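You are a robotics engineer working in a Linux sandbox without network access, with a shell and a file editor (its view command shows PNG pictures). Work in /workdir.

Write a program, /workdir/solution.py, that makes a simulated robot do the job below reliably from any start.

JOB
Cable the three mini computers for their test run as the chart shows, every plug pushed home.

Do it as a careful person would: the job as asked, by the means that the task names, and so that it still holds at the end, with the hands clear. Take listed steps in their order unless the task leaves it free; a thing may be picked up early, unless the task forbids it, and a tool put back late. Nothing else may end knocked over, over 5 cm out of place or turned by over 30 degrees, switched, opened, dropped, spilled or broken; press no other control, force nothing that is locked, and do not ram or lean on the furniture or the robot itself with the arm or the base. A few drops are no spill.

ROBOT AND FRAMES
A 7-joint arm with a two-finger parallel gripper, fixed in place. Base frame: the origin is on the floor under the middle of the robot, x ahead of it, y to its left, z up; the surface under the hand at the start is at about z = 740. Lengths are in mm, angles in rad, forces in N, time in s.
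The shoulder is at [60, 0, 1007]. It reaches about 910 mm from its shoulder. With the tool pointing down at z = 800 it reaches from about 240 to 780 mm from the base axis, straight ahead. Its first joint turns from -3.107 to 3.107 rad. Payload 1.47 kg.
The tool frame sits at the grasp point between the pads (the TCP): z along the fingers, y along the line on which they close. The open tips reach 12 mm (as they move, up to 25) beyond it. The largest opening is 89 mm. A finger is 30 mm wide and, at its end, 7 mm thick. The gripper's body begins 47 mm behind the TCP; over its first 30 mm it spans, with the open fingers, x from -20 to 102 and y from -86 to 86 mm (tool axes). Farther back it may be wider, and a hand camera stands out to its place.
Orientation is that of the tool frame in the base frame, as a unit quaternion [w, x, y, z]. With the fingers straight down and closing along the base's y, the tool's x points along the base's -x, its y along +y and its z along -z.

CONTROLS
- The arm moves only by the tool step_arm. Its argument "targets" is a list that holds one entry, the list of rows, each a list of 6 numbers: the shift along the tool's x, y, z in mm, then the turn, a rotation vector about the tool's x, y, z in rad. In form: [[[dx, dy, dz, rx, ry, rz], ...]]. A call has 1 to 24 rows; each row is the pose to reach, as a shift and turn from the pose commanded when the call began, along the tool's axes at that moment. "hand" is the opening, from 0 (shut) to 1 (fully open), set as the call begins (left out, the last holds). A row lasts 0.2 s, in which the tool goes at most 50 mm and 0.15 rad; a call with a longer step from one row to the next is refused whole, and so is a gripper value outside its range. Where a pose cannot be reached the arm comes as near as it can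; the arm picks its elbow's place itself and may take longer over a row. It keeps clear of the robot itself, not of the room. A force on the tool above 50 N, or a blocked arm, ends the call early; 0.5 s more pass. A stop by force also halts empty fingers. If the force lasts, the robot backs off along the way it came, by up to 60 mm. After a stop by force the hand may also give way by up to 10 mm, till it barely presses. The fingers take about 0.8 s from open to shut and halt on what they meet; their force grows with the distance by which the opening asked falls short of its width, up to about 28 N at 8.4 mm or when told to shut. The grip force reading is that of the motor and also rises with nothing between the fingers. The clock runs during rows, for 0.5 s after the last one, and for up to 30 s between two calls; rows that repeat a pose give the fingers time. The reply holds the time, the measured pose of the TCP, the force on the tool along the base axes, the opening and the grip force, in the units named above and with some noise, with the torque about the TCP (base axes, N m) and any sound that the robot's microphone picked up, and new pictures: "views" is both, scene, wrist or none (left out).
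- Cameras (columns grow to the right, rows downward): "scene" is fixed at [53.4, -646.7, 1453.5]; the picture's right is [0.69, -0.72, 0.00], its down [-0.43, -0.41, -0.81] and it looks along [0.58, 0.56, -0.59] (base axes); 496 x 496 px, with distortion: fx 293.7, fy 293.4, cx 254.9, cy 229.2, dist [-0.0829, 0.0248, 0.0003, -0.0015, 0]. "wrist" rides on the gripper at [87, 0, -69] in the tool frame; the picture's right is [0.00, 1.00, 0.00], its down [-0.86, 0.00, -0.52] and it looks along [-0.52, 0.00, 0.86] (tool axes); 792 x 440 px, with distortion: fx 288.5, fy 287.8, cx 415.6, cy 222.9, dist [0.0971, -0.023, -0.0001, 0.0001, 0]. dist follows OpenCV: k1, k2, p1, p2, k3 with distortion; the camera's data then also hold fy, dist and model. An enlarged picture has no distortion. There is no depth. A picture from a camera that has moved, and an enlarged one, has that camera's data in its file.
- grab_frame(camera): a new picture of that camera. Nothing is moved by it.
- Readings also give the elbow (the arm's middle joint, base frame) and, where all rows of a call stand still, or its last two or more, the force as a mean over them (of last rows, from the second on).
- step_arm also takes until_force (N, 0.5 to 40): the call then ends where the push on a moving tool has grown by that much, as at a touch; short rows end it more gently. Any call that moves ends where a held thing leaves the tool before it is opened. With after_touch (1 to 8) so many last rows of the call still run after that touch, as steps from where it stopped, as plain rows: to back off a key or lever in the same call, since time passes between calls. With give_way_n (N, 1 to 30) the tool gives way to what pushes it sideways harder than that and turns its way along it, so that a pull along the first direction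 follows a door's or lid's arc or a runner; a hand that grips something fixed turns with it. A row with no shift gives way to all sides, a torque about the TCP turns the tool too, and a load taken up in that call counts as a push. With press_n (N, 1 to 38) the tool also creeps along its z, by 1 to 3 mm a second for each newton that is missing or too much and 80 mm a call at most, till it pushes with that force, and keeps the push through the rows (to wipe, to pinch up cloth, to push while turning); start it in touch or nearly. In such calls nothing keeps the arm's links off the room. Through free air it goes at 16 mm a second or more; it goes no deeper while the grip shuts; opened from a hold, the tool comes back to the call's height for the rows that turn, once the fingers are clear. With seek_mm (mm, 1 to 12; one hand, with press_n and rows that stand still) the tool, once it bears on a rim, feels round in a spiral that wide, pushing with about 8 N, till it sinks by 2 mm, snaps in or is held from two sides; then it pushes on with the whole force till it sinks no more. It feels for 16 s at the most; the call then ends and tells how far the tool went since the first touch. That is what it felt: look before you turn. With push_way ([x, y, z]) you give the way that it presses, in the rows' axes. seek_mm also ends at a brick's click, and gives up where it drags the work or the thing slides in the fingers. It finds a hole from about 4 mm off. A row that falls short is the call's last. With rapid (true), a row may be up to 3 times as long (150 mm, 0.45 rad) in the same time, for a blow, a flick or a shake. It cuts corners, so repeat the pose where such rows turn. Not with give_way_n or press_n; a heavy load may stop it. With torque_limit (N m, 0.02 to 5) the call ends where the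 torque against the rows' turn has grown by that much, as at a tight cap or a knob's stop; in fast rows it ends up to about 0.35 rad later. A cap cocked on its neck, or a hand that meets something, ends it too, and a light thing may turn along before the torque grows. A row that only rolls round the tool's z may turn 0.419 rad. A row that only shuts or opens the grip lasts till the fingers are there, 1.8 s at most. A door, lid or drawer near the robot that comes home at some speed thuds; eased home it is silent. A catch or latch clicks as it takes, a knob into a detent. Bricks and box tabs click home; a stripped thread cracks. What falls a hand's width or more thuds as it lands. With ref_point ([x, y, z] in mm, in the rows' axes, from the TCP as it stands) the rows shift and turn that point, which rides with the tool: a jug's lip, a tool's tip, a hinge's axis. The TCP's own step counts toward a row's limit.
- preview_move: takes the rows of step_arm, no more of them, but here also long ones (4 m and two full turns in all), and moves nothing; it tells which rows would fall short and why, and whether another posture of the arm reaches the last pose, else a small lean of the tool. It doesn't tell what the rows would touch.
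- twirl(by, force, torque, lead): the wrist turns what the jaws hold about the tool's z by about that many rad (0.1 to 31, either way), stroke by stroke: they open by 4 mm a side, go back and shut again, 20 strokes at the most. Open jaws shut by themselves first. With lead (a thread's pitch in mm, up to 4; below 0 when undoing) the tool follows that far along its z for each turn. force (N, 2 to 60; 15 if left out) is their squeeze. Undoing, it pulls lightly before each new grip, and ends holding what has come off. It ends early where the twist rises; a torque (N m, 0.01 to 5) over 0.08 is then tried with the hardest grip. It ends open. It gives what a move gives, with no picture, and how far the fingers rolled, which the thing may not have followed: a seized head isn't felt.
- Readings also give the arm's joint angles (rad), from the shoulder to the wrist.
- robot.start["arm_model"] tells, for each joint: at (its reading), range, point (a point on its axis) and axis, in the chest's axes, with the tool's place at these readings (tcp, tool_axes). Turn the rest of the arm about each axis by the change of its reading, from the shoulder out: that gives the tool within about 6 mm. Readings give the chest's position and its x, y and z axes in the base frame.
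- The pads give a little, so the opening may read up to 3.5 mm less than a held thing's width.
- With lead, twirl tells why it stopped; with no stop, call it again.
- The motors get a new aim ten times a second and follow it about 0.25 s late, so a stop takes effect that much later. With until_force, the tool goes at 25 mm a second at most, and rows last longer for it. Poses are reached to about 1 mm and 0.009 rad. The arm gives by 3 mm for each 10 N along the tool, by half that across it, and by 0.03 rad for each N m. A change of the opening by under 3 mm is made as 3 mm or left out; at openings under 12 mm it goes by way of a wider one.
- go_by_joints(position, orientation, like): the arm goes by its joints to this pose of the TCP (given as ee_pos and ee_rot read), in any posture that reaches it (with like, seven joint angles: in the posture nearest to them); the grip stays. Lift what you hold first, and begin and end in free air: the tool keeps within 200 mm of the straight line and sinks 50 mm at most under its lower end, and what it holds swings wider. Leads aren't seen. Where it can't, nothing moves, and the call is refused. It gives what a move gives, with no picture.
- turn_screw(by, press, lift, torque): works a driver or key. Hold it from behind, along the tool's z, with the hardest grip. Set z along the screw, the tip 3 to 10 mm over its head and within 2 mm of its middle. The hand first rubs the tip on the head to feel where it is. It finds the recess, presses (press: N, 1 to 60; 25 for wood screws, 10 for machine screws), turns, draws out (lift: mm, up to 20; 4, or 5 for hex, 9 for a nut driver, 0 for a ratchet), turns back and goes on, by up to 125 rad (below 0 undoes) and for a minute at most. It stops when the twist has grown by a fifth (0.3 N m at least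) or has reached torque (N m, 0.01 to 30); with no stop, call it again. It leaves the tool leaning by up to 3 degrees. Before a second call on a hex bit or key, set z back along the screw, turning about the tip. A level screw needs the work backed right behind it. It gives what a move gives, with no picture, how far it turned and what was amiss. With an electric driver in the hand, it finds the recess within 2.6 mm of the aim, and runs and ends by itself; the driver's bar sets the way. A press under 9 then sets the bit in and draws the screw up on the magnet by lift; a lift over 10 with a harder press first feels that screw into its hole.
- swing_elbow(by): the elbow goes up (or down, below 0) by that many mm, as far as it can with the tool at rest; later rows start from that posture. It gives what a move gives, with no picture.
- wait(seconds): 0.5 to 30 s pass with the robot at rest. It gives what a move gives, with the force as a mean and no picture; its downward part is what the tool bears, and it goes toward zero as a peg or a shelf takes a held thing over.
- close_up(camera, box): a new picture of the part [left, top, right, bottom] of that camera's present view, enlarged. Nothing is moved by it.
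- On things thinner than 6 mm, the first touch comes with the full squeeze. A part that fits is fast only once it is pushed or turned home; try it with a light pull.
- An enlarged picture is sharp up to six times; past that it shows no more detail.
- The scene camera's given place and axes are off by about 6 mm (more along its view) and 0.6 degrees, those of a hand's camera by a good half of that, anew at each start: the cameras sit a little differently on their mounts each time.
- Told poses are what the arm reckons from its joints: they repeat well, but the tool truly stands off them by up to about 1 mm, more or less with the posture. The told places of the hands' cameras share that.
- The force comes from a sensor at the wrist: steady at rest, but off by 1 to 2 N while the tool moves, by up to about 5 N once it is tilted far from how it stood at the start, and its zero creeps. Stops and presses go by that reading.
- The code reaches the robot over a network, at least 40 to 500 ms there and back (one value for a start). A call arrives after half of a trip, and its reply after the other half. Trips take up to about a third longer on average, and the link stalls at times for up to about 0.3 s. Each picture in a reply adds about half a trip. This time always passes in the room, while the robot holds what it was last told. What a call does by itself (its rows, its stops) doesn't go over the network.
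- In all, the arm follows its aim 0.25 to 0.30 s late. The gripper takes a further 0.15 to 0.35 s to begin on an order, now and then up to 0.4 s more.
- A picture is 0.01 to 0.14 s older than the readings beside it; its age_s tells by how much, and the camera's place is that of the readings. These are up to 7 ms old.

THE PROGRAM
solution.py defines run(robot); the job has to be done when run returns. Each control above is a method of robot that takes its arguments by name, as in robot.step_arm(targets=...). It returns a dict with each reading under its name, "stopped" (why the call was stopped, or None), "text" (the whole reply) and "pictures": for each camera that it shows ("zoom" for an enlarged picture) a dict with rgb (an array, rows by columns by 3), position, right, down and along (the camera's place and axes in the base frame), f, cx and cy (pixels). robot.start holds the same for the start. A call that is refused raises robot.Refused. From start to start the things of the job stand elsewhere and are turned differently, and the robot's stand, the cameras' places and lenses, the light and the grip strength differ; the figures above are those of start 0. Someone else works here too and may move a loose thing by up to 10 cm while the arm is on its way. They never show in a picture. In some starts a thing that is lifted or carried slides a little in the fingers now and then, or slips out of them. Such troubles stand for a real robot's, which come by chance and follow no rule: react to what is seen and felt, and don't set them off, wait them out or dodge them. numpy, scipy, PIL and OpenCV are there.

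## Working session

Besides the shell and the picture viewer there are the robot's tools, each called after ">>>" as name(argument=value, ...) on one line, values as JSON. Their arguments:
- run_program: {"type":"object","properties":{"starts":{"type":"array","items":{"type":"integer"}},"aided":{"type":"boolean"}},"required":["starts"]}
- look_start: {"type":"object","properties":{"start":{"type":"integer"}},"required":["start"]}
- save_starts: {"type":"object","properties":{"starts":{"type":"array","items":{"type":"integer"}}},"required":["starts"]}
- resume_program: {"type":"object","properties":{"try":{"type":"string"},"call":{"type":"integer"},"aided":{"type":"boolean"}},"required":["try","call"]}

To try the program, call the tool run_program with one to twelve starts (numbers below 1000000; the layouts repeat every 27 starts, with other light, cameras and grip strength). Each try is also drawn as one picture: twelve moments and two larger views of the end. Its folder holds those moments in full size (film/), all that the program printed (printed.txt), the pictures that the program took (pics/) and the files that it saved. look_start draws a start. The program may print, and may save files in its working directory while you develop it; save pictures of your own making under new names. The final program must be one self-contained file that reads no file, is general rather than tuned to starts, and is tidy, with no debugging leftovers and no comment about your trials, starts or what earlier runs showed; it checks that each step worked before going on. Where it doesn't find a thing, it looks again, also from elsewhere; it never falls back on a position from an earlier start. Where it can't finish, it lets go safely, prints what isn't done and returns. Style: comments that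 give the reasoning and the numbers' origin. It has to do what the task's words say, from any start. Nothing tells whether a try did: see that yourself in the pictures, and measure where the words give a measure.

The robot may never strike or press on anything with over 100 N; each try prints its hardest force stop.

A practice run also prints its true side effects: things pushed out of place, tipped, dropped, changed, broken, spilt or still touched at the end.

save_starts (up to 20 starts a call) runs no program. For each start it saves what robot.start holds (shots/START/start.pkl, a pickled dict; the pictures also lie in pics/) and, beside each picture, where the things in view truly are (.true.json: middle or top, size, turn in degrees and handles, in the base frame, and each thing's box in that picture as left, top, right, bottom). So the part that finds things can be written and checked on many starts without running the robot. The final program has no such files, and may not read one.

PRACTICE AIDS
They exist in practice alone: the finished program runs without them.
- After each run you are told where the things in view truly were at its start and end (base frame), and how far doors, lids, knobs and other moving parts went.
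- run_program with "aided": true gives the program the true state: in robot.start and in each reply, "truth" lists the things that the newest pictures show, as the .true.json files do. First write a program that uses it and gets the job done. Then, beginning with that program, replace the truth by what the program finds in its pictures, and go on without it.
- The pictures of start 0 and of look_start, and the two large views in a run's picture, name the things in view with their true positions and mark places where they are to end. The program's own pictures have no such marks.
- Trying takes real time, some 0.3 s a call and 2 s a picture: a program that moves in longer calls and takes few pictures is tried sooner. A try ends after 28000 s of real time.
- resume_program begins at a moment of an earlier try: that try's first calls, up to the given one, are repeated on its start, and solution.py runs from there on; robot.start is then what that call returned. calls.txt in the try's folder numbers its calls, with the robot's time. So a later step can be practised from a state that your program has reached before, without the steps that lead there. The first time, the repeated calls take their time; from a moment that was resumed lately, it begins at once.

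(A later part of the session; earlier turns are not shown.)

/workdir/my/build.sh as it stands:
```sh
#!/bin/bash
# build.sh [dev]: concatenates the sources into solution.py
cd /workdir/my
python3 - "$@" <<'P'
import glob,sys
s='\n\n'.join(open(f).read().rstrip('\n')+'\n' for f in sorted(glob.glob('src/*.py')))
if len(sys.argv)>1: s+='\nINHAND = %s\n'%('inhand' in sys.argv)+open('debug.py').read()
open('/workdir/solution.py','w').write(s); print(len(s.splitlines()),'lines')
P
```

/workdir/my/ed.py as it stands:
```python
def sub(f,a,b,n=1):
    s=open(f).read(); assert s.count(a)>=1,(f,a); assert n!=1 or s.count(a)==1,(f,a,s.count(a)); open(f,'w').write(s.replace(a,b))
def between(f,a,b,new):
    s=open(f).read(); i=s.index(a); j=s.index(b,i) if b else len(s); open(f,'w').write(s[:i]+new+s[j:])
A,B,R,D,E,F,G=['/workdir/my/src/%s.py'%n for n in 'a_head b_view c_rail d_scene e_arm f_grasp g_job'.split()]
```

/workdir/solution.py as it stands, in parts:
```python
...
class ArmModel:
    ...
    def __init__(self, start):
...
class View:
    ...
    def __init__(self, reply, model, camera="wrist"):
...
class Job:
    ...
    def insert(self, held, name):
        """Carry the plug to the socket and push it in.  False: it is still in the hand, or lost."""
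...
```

View /workdir/my/w.png

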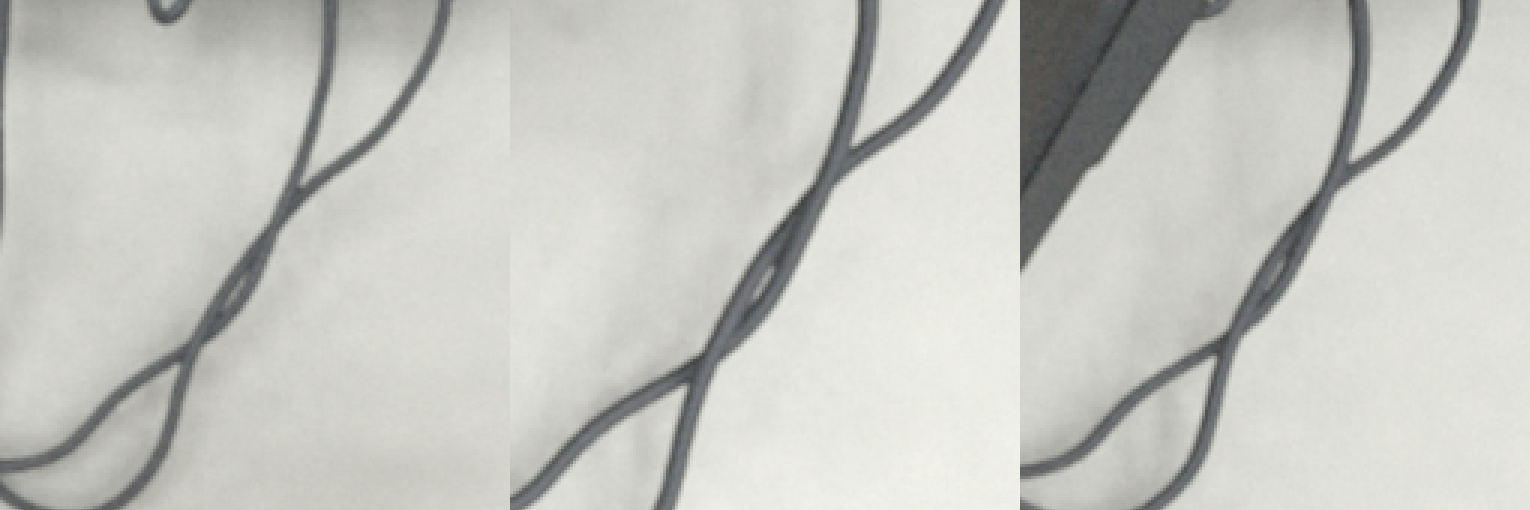

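```bash
cd /workdir/my; rm -f ../runs/043_*/log.pkl; cp -r src src_v20; ./build.sh; python3 -m pyflakes ../solution.py 2>&1 | head; sed -n 60,152p src/a_head.py; cat src/b_view.py; cat src/c_rail.py
```

```text
1783 lines
python3.13: No module named pyflakes
    Link(BLUE, "NETWORK 3", "BLUE NET"),
    Link(BLACK, "RED 12V", "HUB A"),
    Link(BLACK, "GREEN 12V", "HUB B"),
    Link(BLACK, "BLUE 12V", "HUB C"),
)
LINK_OF = {name: link for link in CHART for name in link[1:]}


# ---------------------------------------------------------------- geometry

def unit(v):
    return v / (np.linalg.norm(v, axis=-1, keepdims=True) + 1e-12)


def wrap(angle):
    return (angle + np.pi) % (2 * np.pi) - np.pi


def heading(yaw):
    return np.stack([np.cos(yaw), np.sin(yaw), np.zeros_like(yaw)], -1)


def frame(yaw, pitch=0.0, roll=0.0):
    """Axes (columns) of a thing that points along yaw with its nose up by pitch."""
    return Rotation.from_euler("ZYX", [yaw, -pitch, roll]).as_matrix()


def tool_frame(yaw=0.0, tilt=0.0, roll=0.0, flipped=False):
    """Fingers down and tilted forward, with the camera behind them or, flipped, ahead of them."""
    return frame(yaw, tilt, roll) @ np.diag([1.0, -1.0, -1.0] if flipped else [-1.0, 1.0, -1.0])


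def turn(rotation_vector):
    return Rotation.from_rotvec(rotation_vector).as_matrix()


def told_pose(reply):
    w, x, y, z = reply["ee_rot"]
    return np.array(reply["ee_pos"], float), Rotation.from_quat([x, y, z, w]).as_matrix()


def lattice(*axes):
    return np.stack(np.meshgrid(*axes, indexing="ij"), -1)


class ArmModel:
    """The arm's geometry, and the small errors of its joints' zeros and of its camera's mount."""

    def __init__(self, start):
        model = start["arm_model"]
        chest, origin = np.array(start["chest axes"]).T, np.array(start["chest position"])
        self.zero = np.array(model["at"])
        self.limits = np.array(model["range"]).T
        self.points = np.array(model["point"]) @ chest.T + origin
        self.axes = unit(np.array(model["axis"]) @ chest.T)
        self.tcp, self.tool = chest @ model["tcp"] + origin, chest @ np.array(model["tool_axes"]).T
        self.errors = np.zeros(13)   # seven joints; the camera's shift and turn in the tool's axes

    def forward(self, joints):
        """The tool's place and axes, and its shift and turn per radian of each joint."""
        axes, shift, points, spins = np.eye(3), np.zeros(3), [], []
        for point, axis, step in zip(self.points, self.axes, turn(self.axes * (joints - self.zero)[:, None])):
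            points.append(axes @ point + shift)
            spins.append(axes @ axis)
            shift, axes = shift + axes @ (point - step @ point), axes @ step
        tcp = axes @ self.tcp + shift
        return tcp, axes @ self.tool, np.c_[np.cross(spins, tcp - np.array(points)), spins].T

    def inverse(self, tcp, tool, joints):
        """Joint angles near the given ones that reach the pose, or None."""
        low, high = self.limits[0] + 0.08, self.limits[1] - 0.08
        scale = np.array([1, 1, 1, 200, 200, 200])     # a radian counts as 200 mm
        joints = np.array(joints, float)
        for _ in range(60):
            place, axes, jacobian = self.forward(joints)
            miss = np.r_[tcp - place, Rotation.from_matrix(tool @ axes.T).as_rotvec()] * scale
            if np.linalg.norm(miss) < 0.3:
                return joints
            jacobian = jacobian * scale[:, None]
            for _ in range(3):
                step = jacobian.T @ np.linalg.solve(jacobian @ jacobian.T + 25 * np.eye(6), miss)
                stuck = ((joints <= low) & (step < 0)) | ((joints >= high) & (step > 0))
                if not stuck.any():
                    break
                jacobian[:, stuck] = 0
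            joints = np.clip(joints + step * min(1, 0.3 / (abs(step).max() + 1e-9)), low, high)
        return None

    def true_pose(self, told, jacobian):
        error = jacobian @ self.errors[:7]
        return told[0] + error[:3], turn(error[3:]) @ told[1]


# ---------------------------------------------------------------- pictures

# What the wide-open fingers hide, as (y, z) in the tool's plane x = 0, with a margin.
FINGER_OUTLINE = ((51, 34), (68, 34), (70, -12), (110, -50), (0, -50), (0, -26), (35, -26), (35, 3))


class View:
    """One picture of the wrist camera, freed of distortion."""

    def __init__(self, reply, model, camera="wrist"):
        picture = reply["pictures"][camera]
        self.told = tcp, tool = told_pose(reply)
        self.jacobian = model.forward(np.array(reply["joint angles"]))[2]
        self.seat = (np.array(picture["position"], float) - tcp) @ tool
        self.aim = Rotation.from_matrix([picture[k] for k in ("right", "down", "along")]).as_matrix() @ tool
        # The told centre counts from a pixel's corner, OpenCV from its middle.
        self.K = np.array([[picture["f"], 0, picture["cx"] - 0.5],
                           [0, picture.get("fy", picture["f"]), picture["cy"] - 0.5], [0, 0, 1]])
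        rgb = np.ascontiguousarray(picture["rgb"])
        self.size = rgb.shape[1::-1]
        u, v = cv2.initUndistortRectifyMap(self.K, np.array(picture.get("dist", [0.0] * 5), float),
                                           None, self.K, self.size, cv2.CV_32FC1)
        self.rgb = cv2.remap(rgb, u, v, cv2.INTER_CUBIC, borderMode=cv2.BORDER_REPLICATE)
        self.inside = (u > 1) & (u < self.size[0] - 2) & (v > 1) & (v < self.size[1] - 2)
        self.labels = None
        self.correct(model)

    def correct(self, model):
        self.tcp, self.tool = model.true_pose(self.told, self.jacobian)
        self.position = self.tcp + self.tool @ (self.seat + model.errors[7:10])
        self.matrix = self.K @ self.aim @ (self.tool @ turn(model.errors[10:])).T

    def project(self, points):
        h = (points - self.position) @ self.matrix.T
        return h[..., :2] / np.maximum(h[..., 2:], 1e-3)

    def rays(self, pixels):
        pixels = np.asarray(pixels, float)
        return np.concatenate([pixels, np.ones_like(pixels[..., :1])], -1) @ np.linalg.inv(self.matrix).T

    def at_height(self, pixels, z):
        rays = self.rays(pixels)
        return self.position + rays * (z - self.position[2]) / np.minimum(rays[..., 2:], -1e-3)

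    def sample(self, image, points, interpolation=cv2.INTER_LINEAR):
        """The image's values at a two-dimensional array of points in space."""
        return cv2.remap(image, self.project(points).astype(np.float32), None, interpolation)

    def unhidden(self):
        """Pixels that show the room and not the open fingers."""
        mask = self.inside.astype(np.uint8)
        for side in (1, -1):
            outline = np.array([(0, side * y, z) for y, z in FINGER_OUTLINE]) @ self.tool.T + self.tcp
            cv2.fillPoly(mask, [self.project(outline).round().astype(np.int32)], 0)
        return mask > 0

    def label(self, rail):
        """Class the pixels that look at the bench in front of the rail."""
        pixels = lattice(np.arange(self.size[1]), np.arange(self.size[0]))[..., ::-1]
        ground = self.at_height(pixels, rail.bench)
        # Farther than 450 mm a cord is under three pixels wide.
        usable = self.unhidden() & (np.linalg.norm(ground - self.position, axis=-1) < 450)
        usable &= ground[..., 0] < rail.face(0) + 70
        for share in (0, 0.1, 0.2, 0.3):
            usable &= ~rail.covers(ground + share * (self.position - ground), 3)
        self.labels = np.zeros(usable.shape, np.uint8)
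        on_bench = usable & (ground[..., 0] > rail.face(0) - rail.DEPTH)
        if on_bench.sum() < 1000:
            return self
        self.labels[:] = classify(self.rgb, on_bench) * usable
        return self


def square(size):
    return np.ones((size, size), np.uint8)


def grown(mask, pixels):
    return cv2.dilate(mask.astype(np.uint8), square(2 * pixels + 1)) > 0


def classify(rgb, on_bench):
    """Class each pixel as bench or as a lead's colour, judging by the bench around it."""
    image = cv2.GaussianBlur(rgb.astype(np.float32), (0, 0), 0.5) + 1
    image /= bench_tint(image[on_bench][::3])
    light = cv2.morphologyEx(cv2.GaussianBlur(image.min(-1), (0, 0), 2), cv2.MORPH_CLOSE, square(61))
    image /= cv2.GaussianBlur(light, (0, 0), 6)[..., None]
    r, g, b = cv2.split(image)
    weakest = image.min(-1)      # low on every lead, whatever its colour
    hue, saturation, value = cv2.split(cv2.cvtColor(image, cv2.COLOR_RGB2HSV))
    peak = cv2.dilate(saturation * (saturation * value > 0.15), square(5))
    coloured = (peak > 0.36) & (saturation > np.maximum(0.6 * peak, 0.27))
    by_hue = np.array([RED, YELLOW, GREEN, BLUE, RED], np.uint8)[np.digitize(hue, (25, 85, 180, 290))]
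    # A contact shadow can be as dark as a black lead, but it keeps the bench's tint, against
    # which black plastic is a fifth bluer.  A far cord is paler, but a thin sharp line.
    shade = g - 2.2 * np.clip(cv2.GaussianBlur(b / r, (0, 0), 0.8) - 1, 0, 0.2)
    thin = cv2.morphologyEx(weakest, cv2.MORPH_BLACKHAT, square(7)) > 0.3
    black = ((shade < 0.29) | thin) & (g < 0.7) & ~grown(coloured, 2)
    black = ndimage.binary_opening(black, square(2))
    labels = np.where(coloured, by_hue, np.where(black, BLACK, BENCH)).astype(np.uint8)
    # Blur mixes light, not pixel values: a lead's edge is where half the bench's light is reached.
    linear = np.minimum(weakest, 1.1) ** 2.2
    bright, dark = cv2.dilate(linear, square(5)), cv2.erode(linear, square(5))
    fringe = (linear < (bright + dark) / 2) & (bright > dark + 0.35)
    for _ in range(2):
        wider = cv2.dilate(labels, cv2.getStructuringElement(cv2.MORPH_CROSS, (3, 3)))
        labels = np.where((labels == BENCH) & fringe, wider, labels)
    return labels


def bench_tint(pixels):
    """The bench's colour, from pixels that mostly show it."""
    usual = np.median(pixels, 0)
    if usual.max() < 248:
        return usual / usual[1]
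    # Overexposed: only the soft shadows keep the tint.  They are the most yellow of the pale pixels.
    pale = pixels[(pixels.max(1) < 250) & (pixels.min(1) > 0.72 * pixels.max(1)) & (pixels[:, 1] > 170)]
    if len(pale) < 10:
        return np.ones(3, np.float32)
    yellowness = pale[:, 0] / pale[:, 2]
    shadows = pale[yellowness >= np.percentile(yellowness, 60)]
    return np.median(shadows / shadows[:, 1:2], 0)


# ---------------------------------------------------------------- the rail

FACE_STEP = 0.5      # mm per pixel in straightened pictures of the boxes' faces


def face_grid(half_y, half_z):
    z, y = np.meshgrid(np.arange(-half_z, half_z + 0.01, FACE_STEP),
                       np.arange(-half_y, half_y + 0.01, FACE_STEP), indexing="ij")
    return y, z


def mouth_distance(kind, y, z):
    """Signed distance from the rim of a socket."""
    if kind is POWER:
        return np.hypot(y, z) - kind.mouth[0]
    return np.maximum(abs(y) - kind.mouth[0], abs(z) - kind.mouth[1])


def match_face(view, centre, distance, span, rim_only):
    """Find sockets (given as distances from their rims) near centre: (likeness, place)."""
    half_z, half_y = (np.array(distance.shape) - 1) * FACE_STEP / 2
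    ends = centre + np.outer((-1, 1), (0, half_y - 4, 0))
    rays = ends - view.position
    # Range squared over depth is the blur across the face: beyond 650 over two mm per pixel.
    if (np.sum(rays ** 2, 1) > 650 * rays[:, 0]).any():
        return 0.0, centre
    if not view.sample(view.inside.astype(np.uint8), ends[None]).all():
        return 0.0, centre
    y, z = face_grid(half_y + span, half_z + span)
    image = view.sample(view.rgb, centre + np.stack([0 * y, y, z], -1)).max(-1).astype(np.float32)
    if rim_only:     # on the dark boxes only the bright rim stands out
        model = np.exp(-(distance / 0.8) ** 2 / 2).astype(np.float32)
        image = cv2.GaussianBlur(image, (0, 0), 0.7)
        model, image = (a - cv2.GaussianBlur(a, (0, 0), 3) for a in (model, image))
    else:
        model = cv2.GaussianBlur(np.clip(distance / FACE_STEP + 0.5, 0, 1).astype(np.float32), (0, 0), 1.5)
    score = cv2.matchTemplate(image, model, cv2.TM_CCOEFF_NORMED)
    j, i = np.unravel_index(score.argmax(), score.shape)
    if not (0 < j < score.shape[0] - 1 and 0 < i < score.shape[1] - 1):
        return 0.0, centre
    shift = [k + 0.5 * (a - c) / (a - 2 * b + c - 1e-9)
             for k, (a, b, c) in ((i, score[j, i - 1:i + 2]), (j, score[j - 1:j + 2, i]))]
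    return score[j, i], centre + np.r_[0, np.array(shift) * FACE_STEP - span]


class Rail:
    """Where the row of boxes stands, and the bench under it."""
    ENDS = -353.0, 445.0     # of the rail, from the green computer
    DEPTH = 405.0    # from the sockets to the bench's front edge

    def __init__(self, x, y, bench):
        # Middle of the green computer's sockets, the rail's slopes in x and z, each box's own shift.
        self.state = np.r_[x, y, bench + SOCKET_HEIGHT, np.zeros(2 + len(BOXES))]
        self.bench = bench

    @classmethod
    def find(cls, view, bench):
        """A first guess from the lower edge of the green computer, the largest green patch."""
        hue, saturation, _ = cv2.split(cv2.cvtColor(view.rgb, cv2.COLOR_RGB2HSV))
        green = ((hue > 45) & (hue < 85) & (saturation > 90) & view.unhidden()).astype(np.uint8)
        count, patches, stats, _ = cv2.connectedComponentsWithStats(
            cv2.morphologyEx(green, cv2.MORPH_OPEN, np.ones((7, 7), np.uint8)))
        for k in 1 + np.argsort(-stats[1:count, cv2.CC_STAT_AREA])[:3]:
            points = view.at_height(np.argwhere(patches == k)[:, ::-1], bench + SOCKET_HEIGHT + BOX_BOTTOM)
            x = np.percentile(points[:, 0], 1)
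            edge = points[points[:, 0] < x + 15, 1]
            # The box is 116 wide and within reach; the green labels on the wall chart seem to lie far beyond.
            if 85 < np.ptp(edge) < 150 and 480 < x < 740:
                return cls(x, (edge.min() + edge.max()) / 2, bench)
        return None

    def place(self, box, along):
        x, y, z, slope_x, slope_z = self.state[:5]
        shift = self.state[5 + list(BOXES).index(box)]
        return np.array([x + slope_x * along, y + along + shift, z + slope_z * along])

    def socket(self, name):
        return self.place(*SOCKETS[name][:2])

    def face(self, y):
        return self.state[0] + self.state[3] * (y - self.state[1])

    def covers(self, points, margin):
        """Are these points in the rail or its boxes, or nearer to them than margin?"""
        along = points[..., 1] - self.state[1]
        return ((points[..., 0] > self.face(points[..., 1]) - margin)
                & (points[..., 2] < self.state[2] + BOX_TOP + margin)
                & (along > self.ENDS[0] - margin) & (along < self.ENDS[1] + margin))

    def shell(self):
        """Points on the front, top and right end of the rail; its foot runs on past the hub."""
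        along, heights = np.arange(*self.ENDS, 4), (2, 8, 14, 25, 38, 50, 62, 74)
        hub_end = BOXES["HUB"][0] - 60
        points = np.concatenate([part.reshape(-1, 3) for part in (
            lattice((0,), along, heights), lattice((12, 24, 36, 48, 60), along[::2], (74,)),
            lattice(np.arange(4, 60, 4), (self.ENDS[0], hub_end), heights))])
        points = points[(points[:, 1] >= hub_end) | (points[:, 2] <= 25)] + (0, self.state[1], self.bench)
        points[:, 0] += self.face(points[:, 1])
        return points

    def sight_socket(self, view, name, span):
        """Where this view shows the socket on the face, or None."""
        box, _, kind = SOCKETS[name]
        dark = box in ("MONITOR", "NETWORK")
        likeness, place = match_face(view, self.socket(name), mouth_distance(kind, *face_grid(11, 8)), span, dark)
        return place if likeness > (0.45 if dark else 0.7) else None

    def sight_box(self, view, box, span):
        middle, row = BOXES[box]
        y, z = face_grid(50, 9)
        distance = np.min([mouth_distance(kind, y - PITCH * (1 - i), z) for i, (_, kind) in enumerate(row)], 0)
        likeness, place = match_face(view, self.place(box, middle), distance, span, False)
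        return place if likeness > 0.55 else None

    def adjust(self, sightings, model):
        """Fit the rail and the arm's errors together to the sightings; the median miss in px."""
        # Joints err by a few mrad, the mount by some 4 mm and 0.4 degrees; the boxes are clamped, and level.
        spread = np.r_[[0.003] * 7, [4] * 3, [0.008] * 3, 30, 30, 10, 0.02, 0.0002, [0.3] * len(BOXES)]
        expected = np.r_[np.zeros(13), self.state[:3], np.zeros(len(self.state) - 3)]

        def misses(x):
            model.errors, self.state = x[:13].copy(), x[13:].copy()
            out = []
            for view, seen in sightings.items():
                view.correct(model)
                out += [view.project(self.place(box, along)) - pixel for box, along, pixel in seen]
            return np.ravel(out)

        best = least_squares(lambda x: np.r_[misses(x) / 0.4, (x - expected) / spread],
                             np.r_[model.errors, self.state], loss="soft_l1", x_scale=spread).x
        return np.median(abs(misses(best)))

    def calibrate(self, views, model):
        """First by whole boxes, then by single sockets.  True if the views came to agree."""
        for span in (16, 4, 2.5):
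            sightings = {}
            for view in views:
                view.correct(model)
                if span > 10:
                    seen = [(box, BOXES[box][0], self.sight_box(view, box, span))
                            for box in ("RED", "GREEN", "BLUE", "HUB")]
                else:
                    seen = [(s.box, s.along, self.sight_socket(view, name, span)) for name, s in SOCKETS.items()]
                sightings[view] = [(box, along, view.project(p)) for box, along, p in seen if p is not None]
            if sum(len(seen) > 0 for seen in sightings.values()) < 4:
                return False
            miss = self.adjust(sightings, model)
        self.bench = self.state[2] - SOCKET_HEIGHT
        return miss < 0.5
```

```bash
cd /workdir/my; sed -n 1,129p src/d_scene.py; python3 - <<'E'
import ast,re,collections
s=open('/workdir/solution.py').read(); t=ast.parse(s)
names=[n.name for n in ast.walk(t) if isinstance(n,(ast.FunctionDef,ast.ClassDef))]+[x.id for n in t.body if isinstance(n,ast.Assign) for x in ast.walk(n.targets[0]) if isinstance(x,ast.Name)]
print('unused:',[n for n in names if len(re.findall(r'\b%s\b'%n,s))<2]); print(re.findall(r'open\(|pickle|truth|imwrite|print\(',s))
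E
```

```text
# ---------------------------------------------------------------- plugs and cords

EDGE_RADIUS = 1.5    # the rounding of a plug body's edges


class Plug:
    """A plug's pose: the middle of its body, and axes with x toward the nose and z up.

    Its top and bottom are alike.  Standing on its side, it has its width and height exchanged.
    """

    def __init__(self, colour, centre, axes, on_side=False):
        self.colour, self.kind, self.on_side = colour, KIND[colour], on_side
        self.centre, self.axes = np.array(centre, float), axes
        self.half = np.r_[BODY, (self.kind.width, self.kind.height)[::-1 if on_side else 1]] / 2
        self.score = 0.0
        self.dip = 0.0          # how much lower than it seems it may lie
        self.socket = None      # its name, once the plug sits in one
        self.snapped = False    # it has been heard to go home there

    @property
    def yaw(self):
        return np.arctan2(self.axes[1, 0], self.axes[0, 0])

    @property
    def pitch(self):
        return np.arcsin(self.axes[2, 0])

    @property
    def roll(self):
        return np.arctan2(self.axes[2, 1], self.axes[2, 2])

    @property
    def tail(self):
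        """Where the cord leaves the boot."""
        return self.centre - self.axes[:, 0] * (BODY / 2 + BOOT)

    def outline(self, eye):
        """Points on the plug's outline as seen from eye, and their outward normals."""
        eye = (eye - self.centre) @ self.axes
        core = self.half - EDGE_RADIUS
        points, normals = [], []
        for along, a, b in ((0, 1, 2), (1, 2, 0), (2, 0, 1)):
            for sign_a, sign_b in itertools.product((1, -1), repeat=2):
                facing_a, facing_b = sign_a * eye[a] - core[a], sign_b * eye[b] - core[b]
                if facing_a * facing_b >= 0:     # on the outline just one of an edge's faces is seen
                    continue
                corner, normal = np.zeros(3), np.zeros(3)
                corner[[a, b]] = sign_a * core[a], sign_b * core[b]
                normal[[a, b]] = unit(np.array([sign_a * abs(facing_b), sign_b * abs(facing_a)]))
                for s in np.linspace(-0.85, 0.85, int(core[along] / 1.3)) * core[along]:
                    points.append(corner + s * np.eye(3)[along] + EDGE_RADIUS * normal)
                    normals.append(normal)
        # The boot tapers from a radius of 4.25 to 2.75.
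        boot = np.array([(-BODY / 2 - s, 0, 0) for s in np.linspace(0.2, 1, 5) * BOOT])
        radius = np.linspace(3.95, 2.75, 5)[:, None]
        side = unit(np.cross((1, 0, 0), eye))
        points, normals = np.array(points), np.array(normals)
        # Leave out what the boot covers of the body's outline, and the body of the boot's.
        by_boot = (points[:, 0] < -core[0] + 0.1) & (abs(points @ side) < 5.5) & (normals[:, 0] < -0.3)
        points, normals = points[~by_boot], normals[~by_boot]
        for sign in (1, -1):
            flank = boot + sign * radius * side
            reach = (-BODY / 2 - flank[:, :1]) / (eye - flank)[:, :1]
            behind_body = (abs(flank + reach * (eye - flank))[:, 1:] < self.half[1:] + 1).all(1)
            points = np.r_[points, flank[~behind_body]]
            normals = np.r_[normals, np.tile(sign * side, ((~behind_body).sum(), 1))]
        return points @ self.axes.T + self.centre, normals @ self.axes.T

    def edges(self, views, span):
        """Along each outline normal: what the pixels are, in steps of 0.4 mm."""
        steps = np.arange(-span, span + 0.01, 0.4)
        found = []
        for view in views:
            points, normals = self.outline(view.position)
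            labels = view.sample(view.labels, points[:, None] + steps[:, None] * normals[:, None], cv2.INTER_NEAREST)
            found.append((points, normals, labels))
        return (*(np.concatenate(part) for part in zip(*found)), steps)

    def align(self, views, bench, flat):
        """Move the plug till its outline lies on the pictures' edges from its colour to the bench."""
        for span in (6.0, 6.0, 4.8, 4.0, 3.2, 2.8, 2.8):
            points, normals, labels, steps = self.edges(views, span)
            own, bare = labels == self.colour, labels == BENCH
            edge = own[:, :-3] & own[:, 1:-2] & bare[:, 2:-1] & bare[:, 3:]
            offsets = np.where(edge, steps[1:-2] + 0.2, np.inf)
            offset = offsets[np.arange(len(points)), abs(offsets).argmin(1)]
            seen = np.isfinite(offset)
            if seen.sum() < 15:
                return self
            offset = offset[seen]
            rows = np.c_[normals, np.cross(points - self.centre, normals)][seen]
            weight = 1 / np.sqrt(1 + (offset / (0.15 * span)) ** 2)
            # Either it must lie flat on the bench, or it merely tends to be level and above it.
            lowest = self.centre[2] - abs(self.axes[2]) @ (self.half - EDGE_RADIUS) - EDGE_RADIUS - bench
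            level = heading(self.yaw)
            firmness = np.array((1000, 1000, 100) if flat else (8, 8, 3 * (lowest < 0)))
            prior = np.array([np.r_[0, 0, 0, level], np.r_[0, 0, 0, np.cross(level, (0, 0, 1))], np.eye(6)[2]])
            wanted = -firmness * (wrap(4 * self.roll) / 4, self.pitch, lowest)
            damping = np.diag([0.5] * 3 + [5.0] * 3)
            step = np.linalg.lstsq(np.r_[rows * weight[:, None], prior * firmness[:, None], damping],
                                   np.r_[offset * weight, wanted, np.zeros(6)], rcond=None)[0]
            self.centre = self.centre + step[:3]
            self.axes = turn(step[3:]) @ self.axes
        self.score = self.likeness(views)
        return self

    def fit(self, views, bench):
        """Find its pose nearby.  Shadows can mimic ten degrees of pitch, so lying flat has the benefit of the doubt."""
        views = sorted((v for v in views if v.sample(v.labels, self.centre[None, None], cv2.INTER_NEAREST)),
                       key=lambda v: np.linalg.norm(v.position - self.centre))[:6]
        if len(views) > 1:
            self.align(views, bench, False)
            flat = Plug(self.colour, np.r_[self.centre[:2], bench + self.half[2]], frame(self.yaw), self.on_side)
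            if flat.align(views, bench, True).score > max(self.score - 0.12, 0):
                self.centre, self.axes, self.score = flat.centre, flat.axes, max(flat.score, self.score)
        return self

    def likeness(self, views):
        """1 where the outline has the plug's colour inside it and the bench outside, all round."""
        _, _, labels, _ = self.edges(views, 1.6)
        inner, outer = labels[:, 0], labels[:, -1]
        agree = np.sum((inner == self.colour) & (outer == BENCH))
        touching = np.sum((inner == self.colour) & (outer > BENCH) & (outer != self.colour))
        hidden = np.sum((inner > BENCH) & (inner != self.colour))
        known = np.sum((inner != UNKNOWN) & (outer != UNKNOWN))
        return (agree + 0.8 * touching + 0.4 * hidden - 1.5 * np.sum(inner == BENCH)) / (known + 5)


unused: []
['print(', 'print(', 'print(']
```

```bash
cd /workdir/my; python3 - <<'E'
exec(open('ed.py').read())
sub(B,'def __init__(self, reply, model, camera="wrist"):\n        picture = reply["pictures"][camera]','def __init__(self, reply, model):\n        picture = reply["pictures"]["wrist"]')
E
grep -n "View(" src/*.py; ./build.sh; cp ../solution.py final_v20.py; python3 -c "import sys; sys.path.insert(0,'/workdir'); import solution; print('ok')"; rm -rf /workdir/__pycache__
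```

```text
src/e_arm.py:166:        return View(self.reply, self.model)
1783 lines
ok
```

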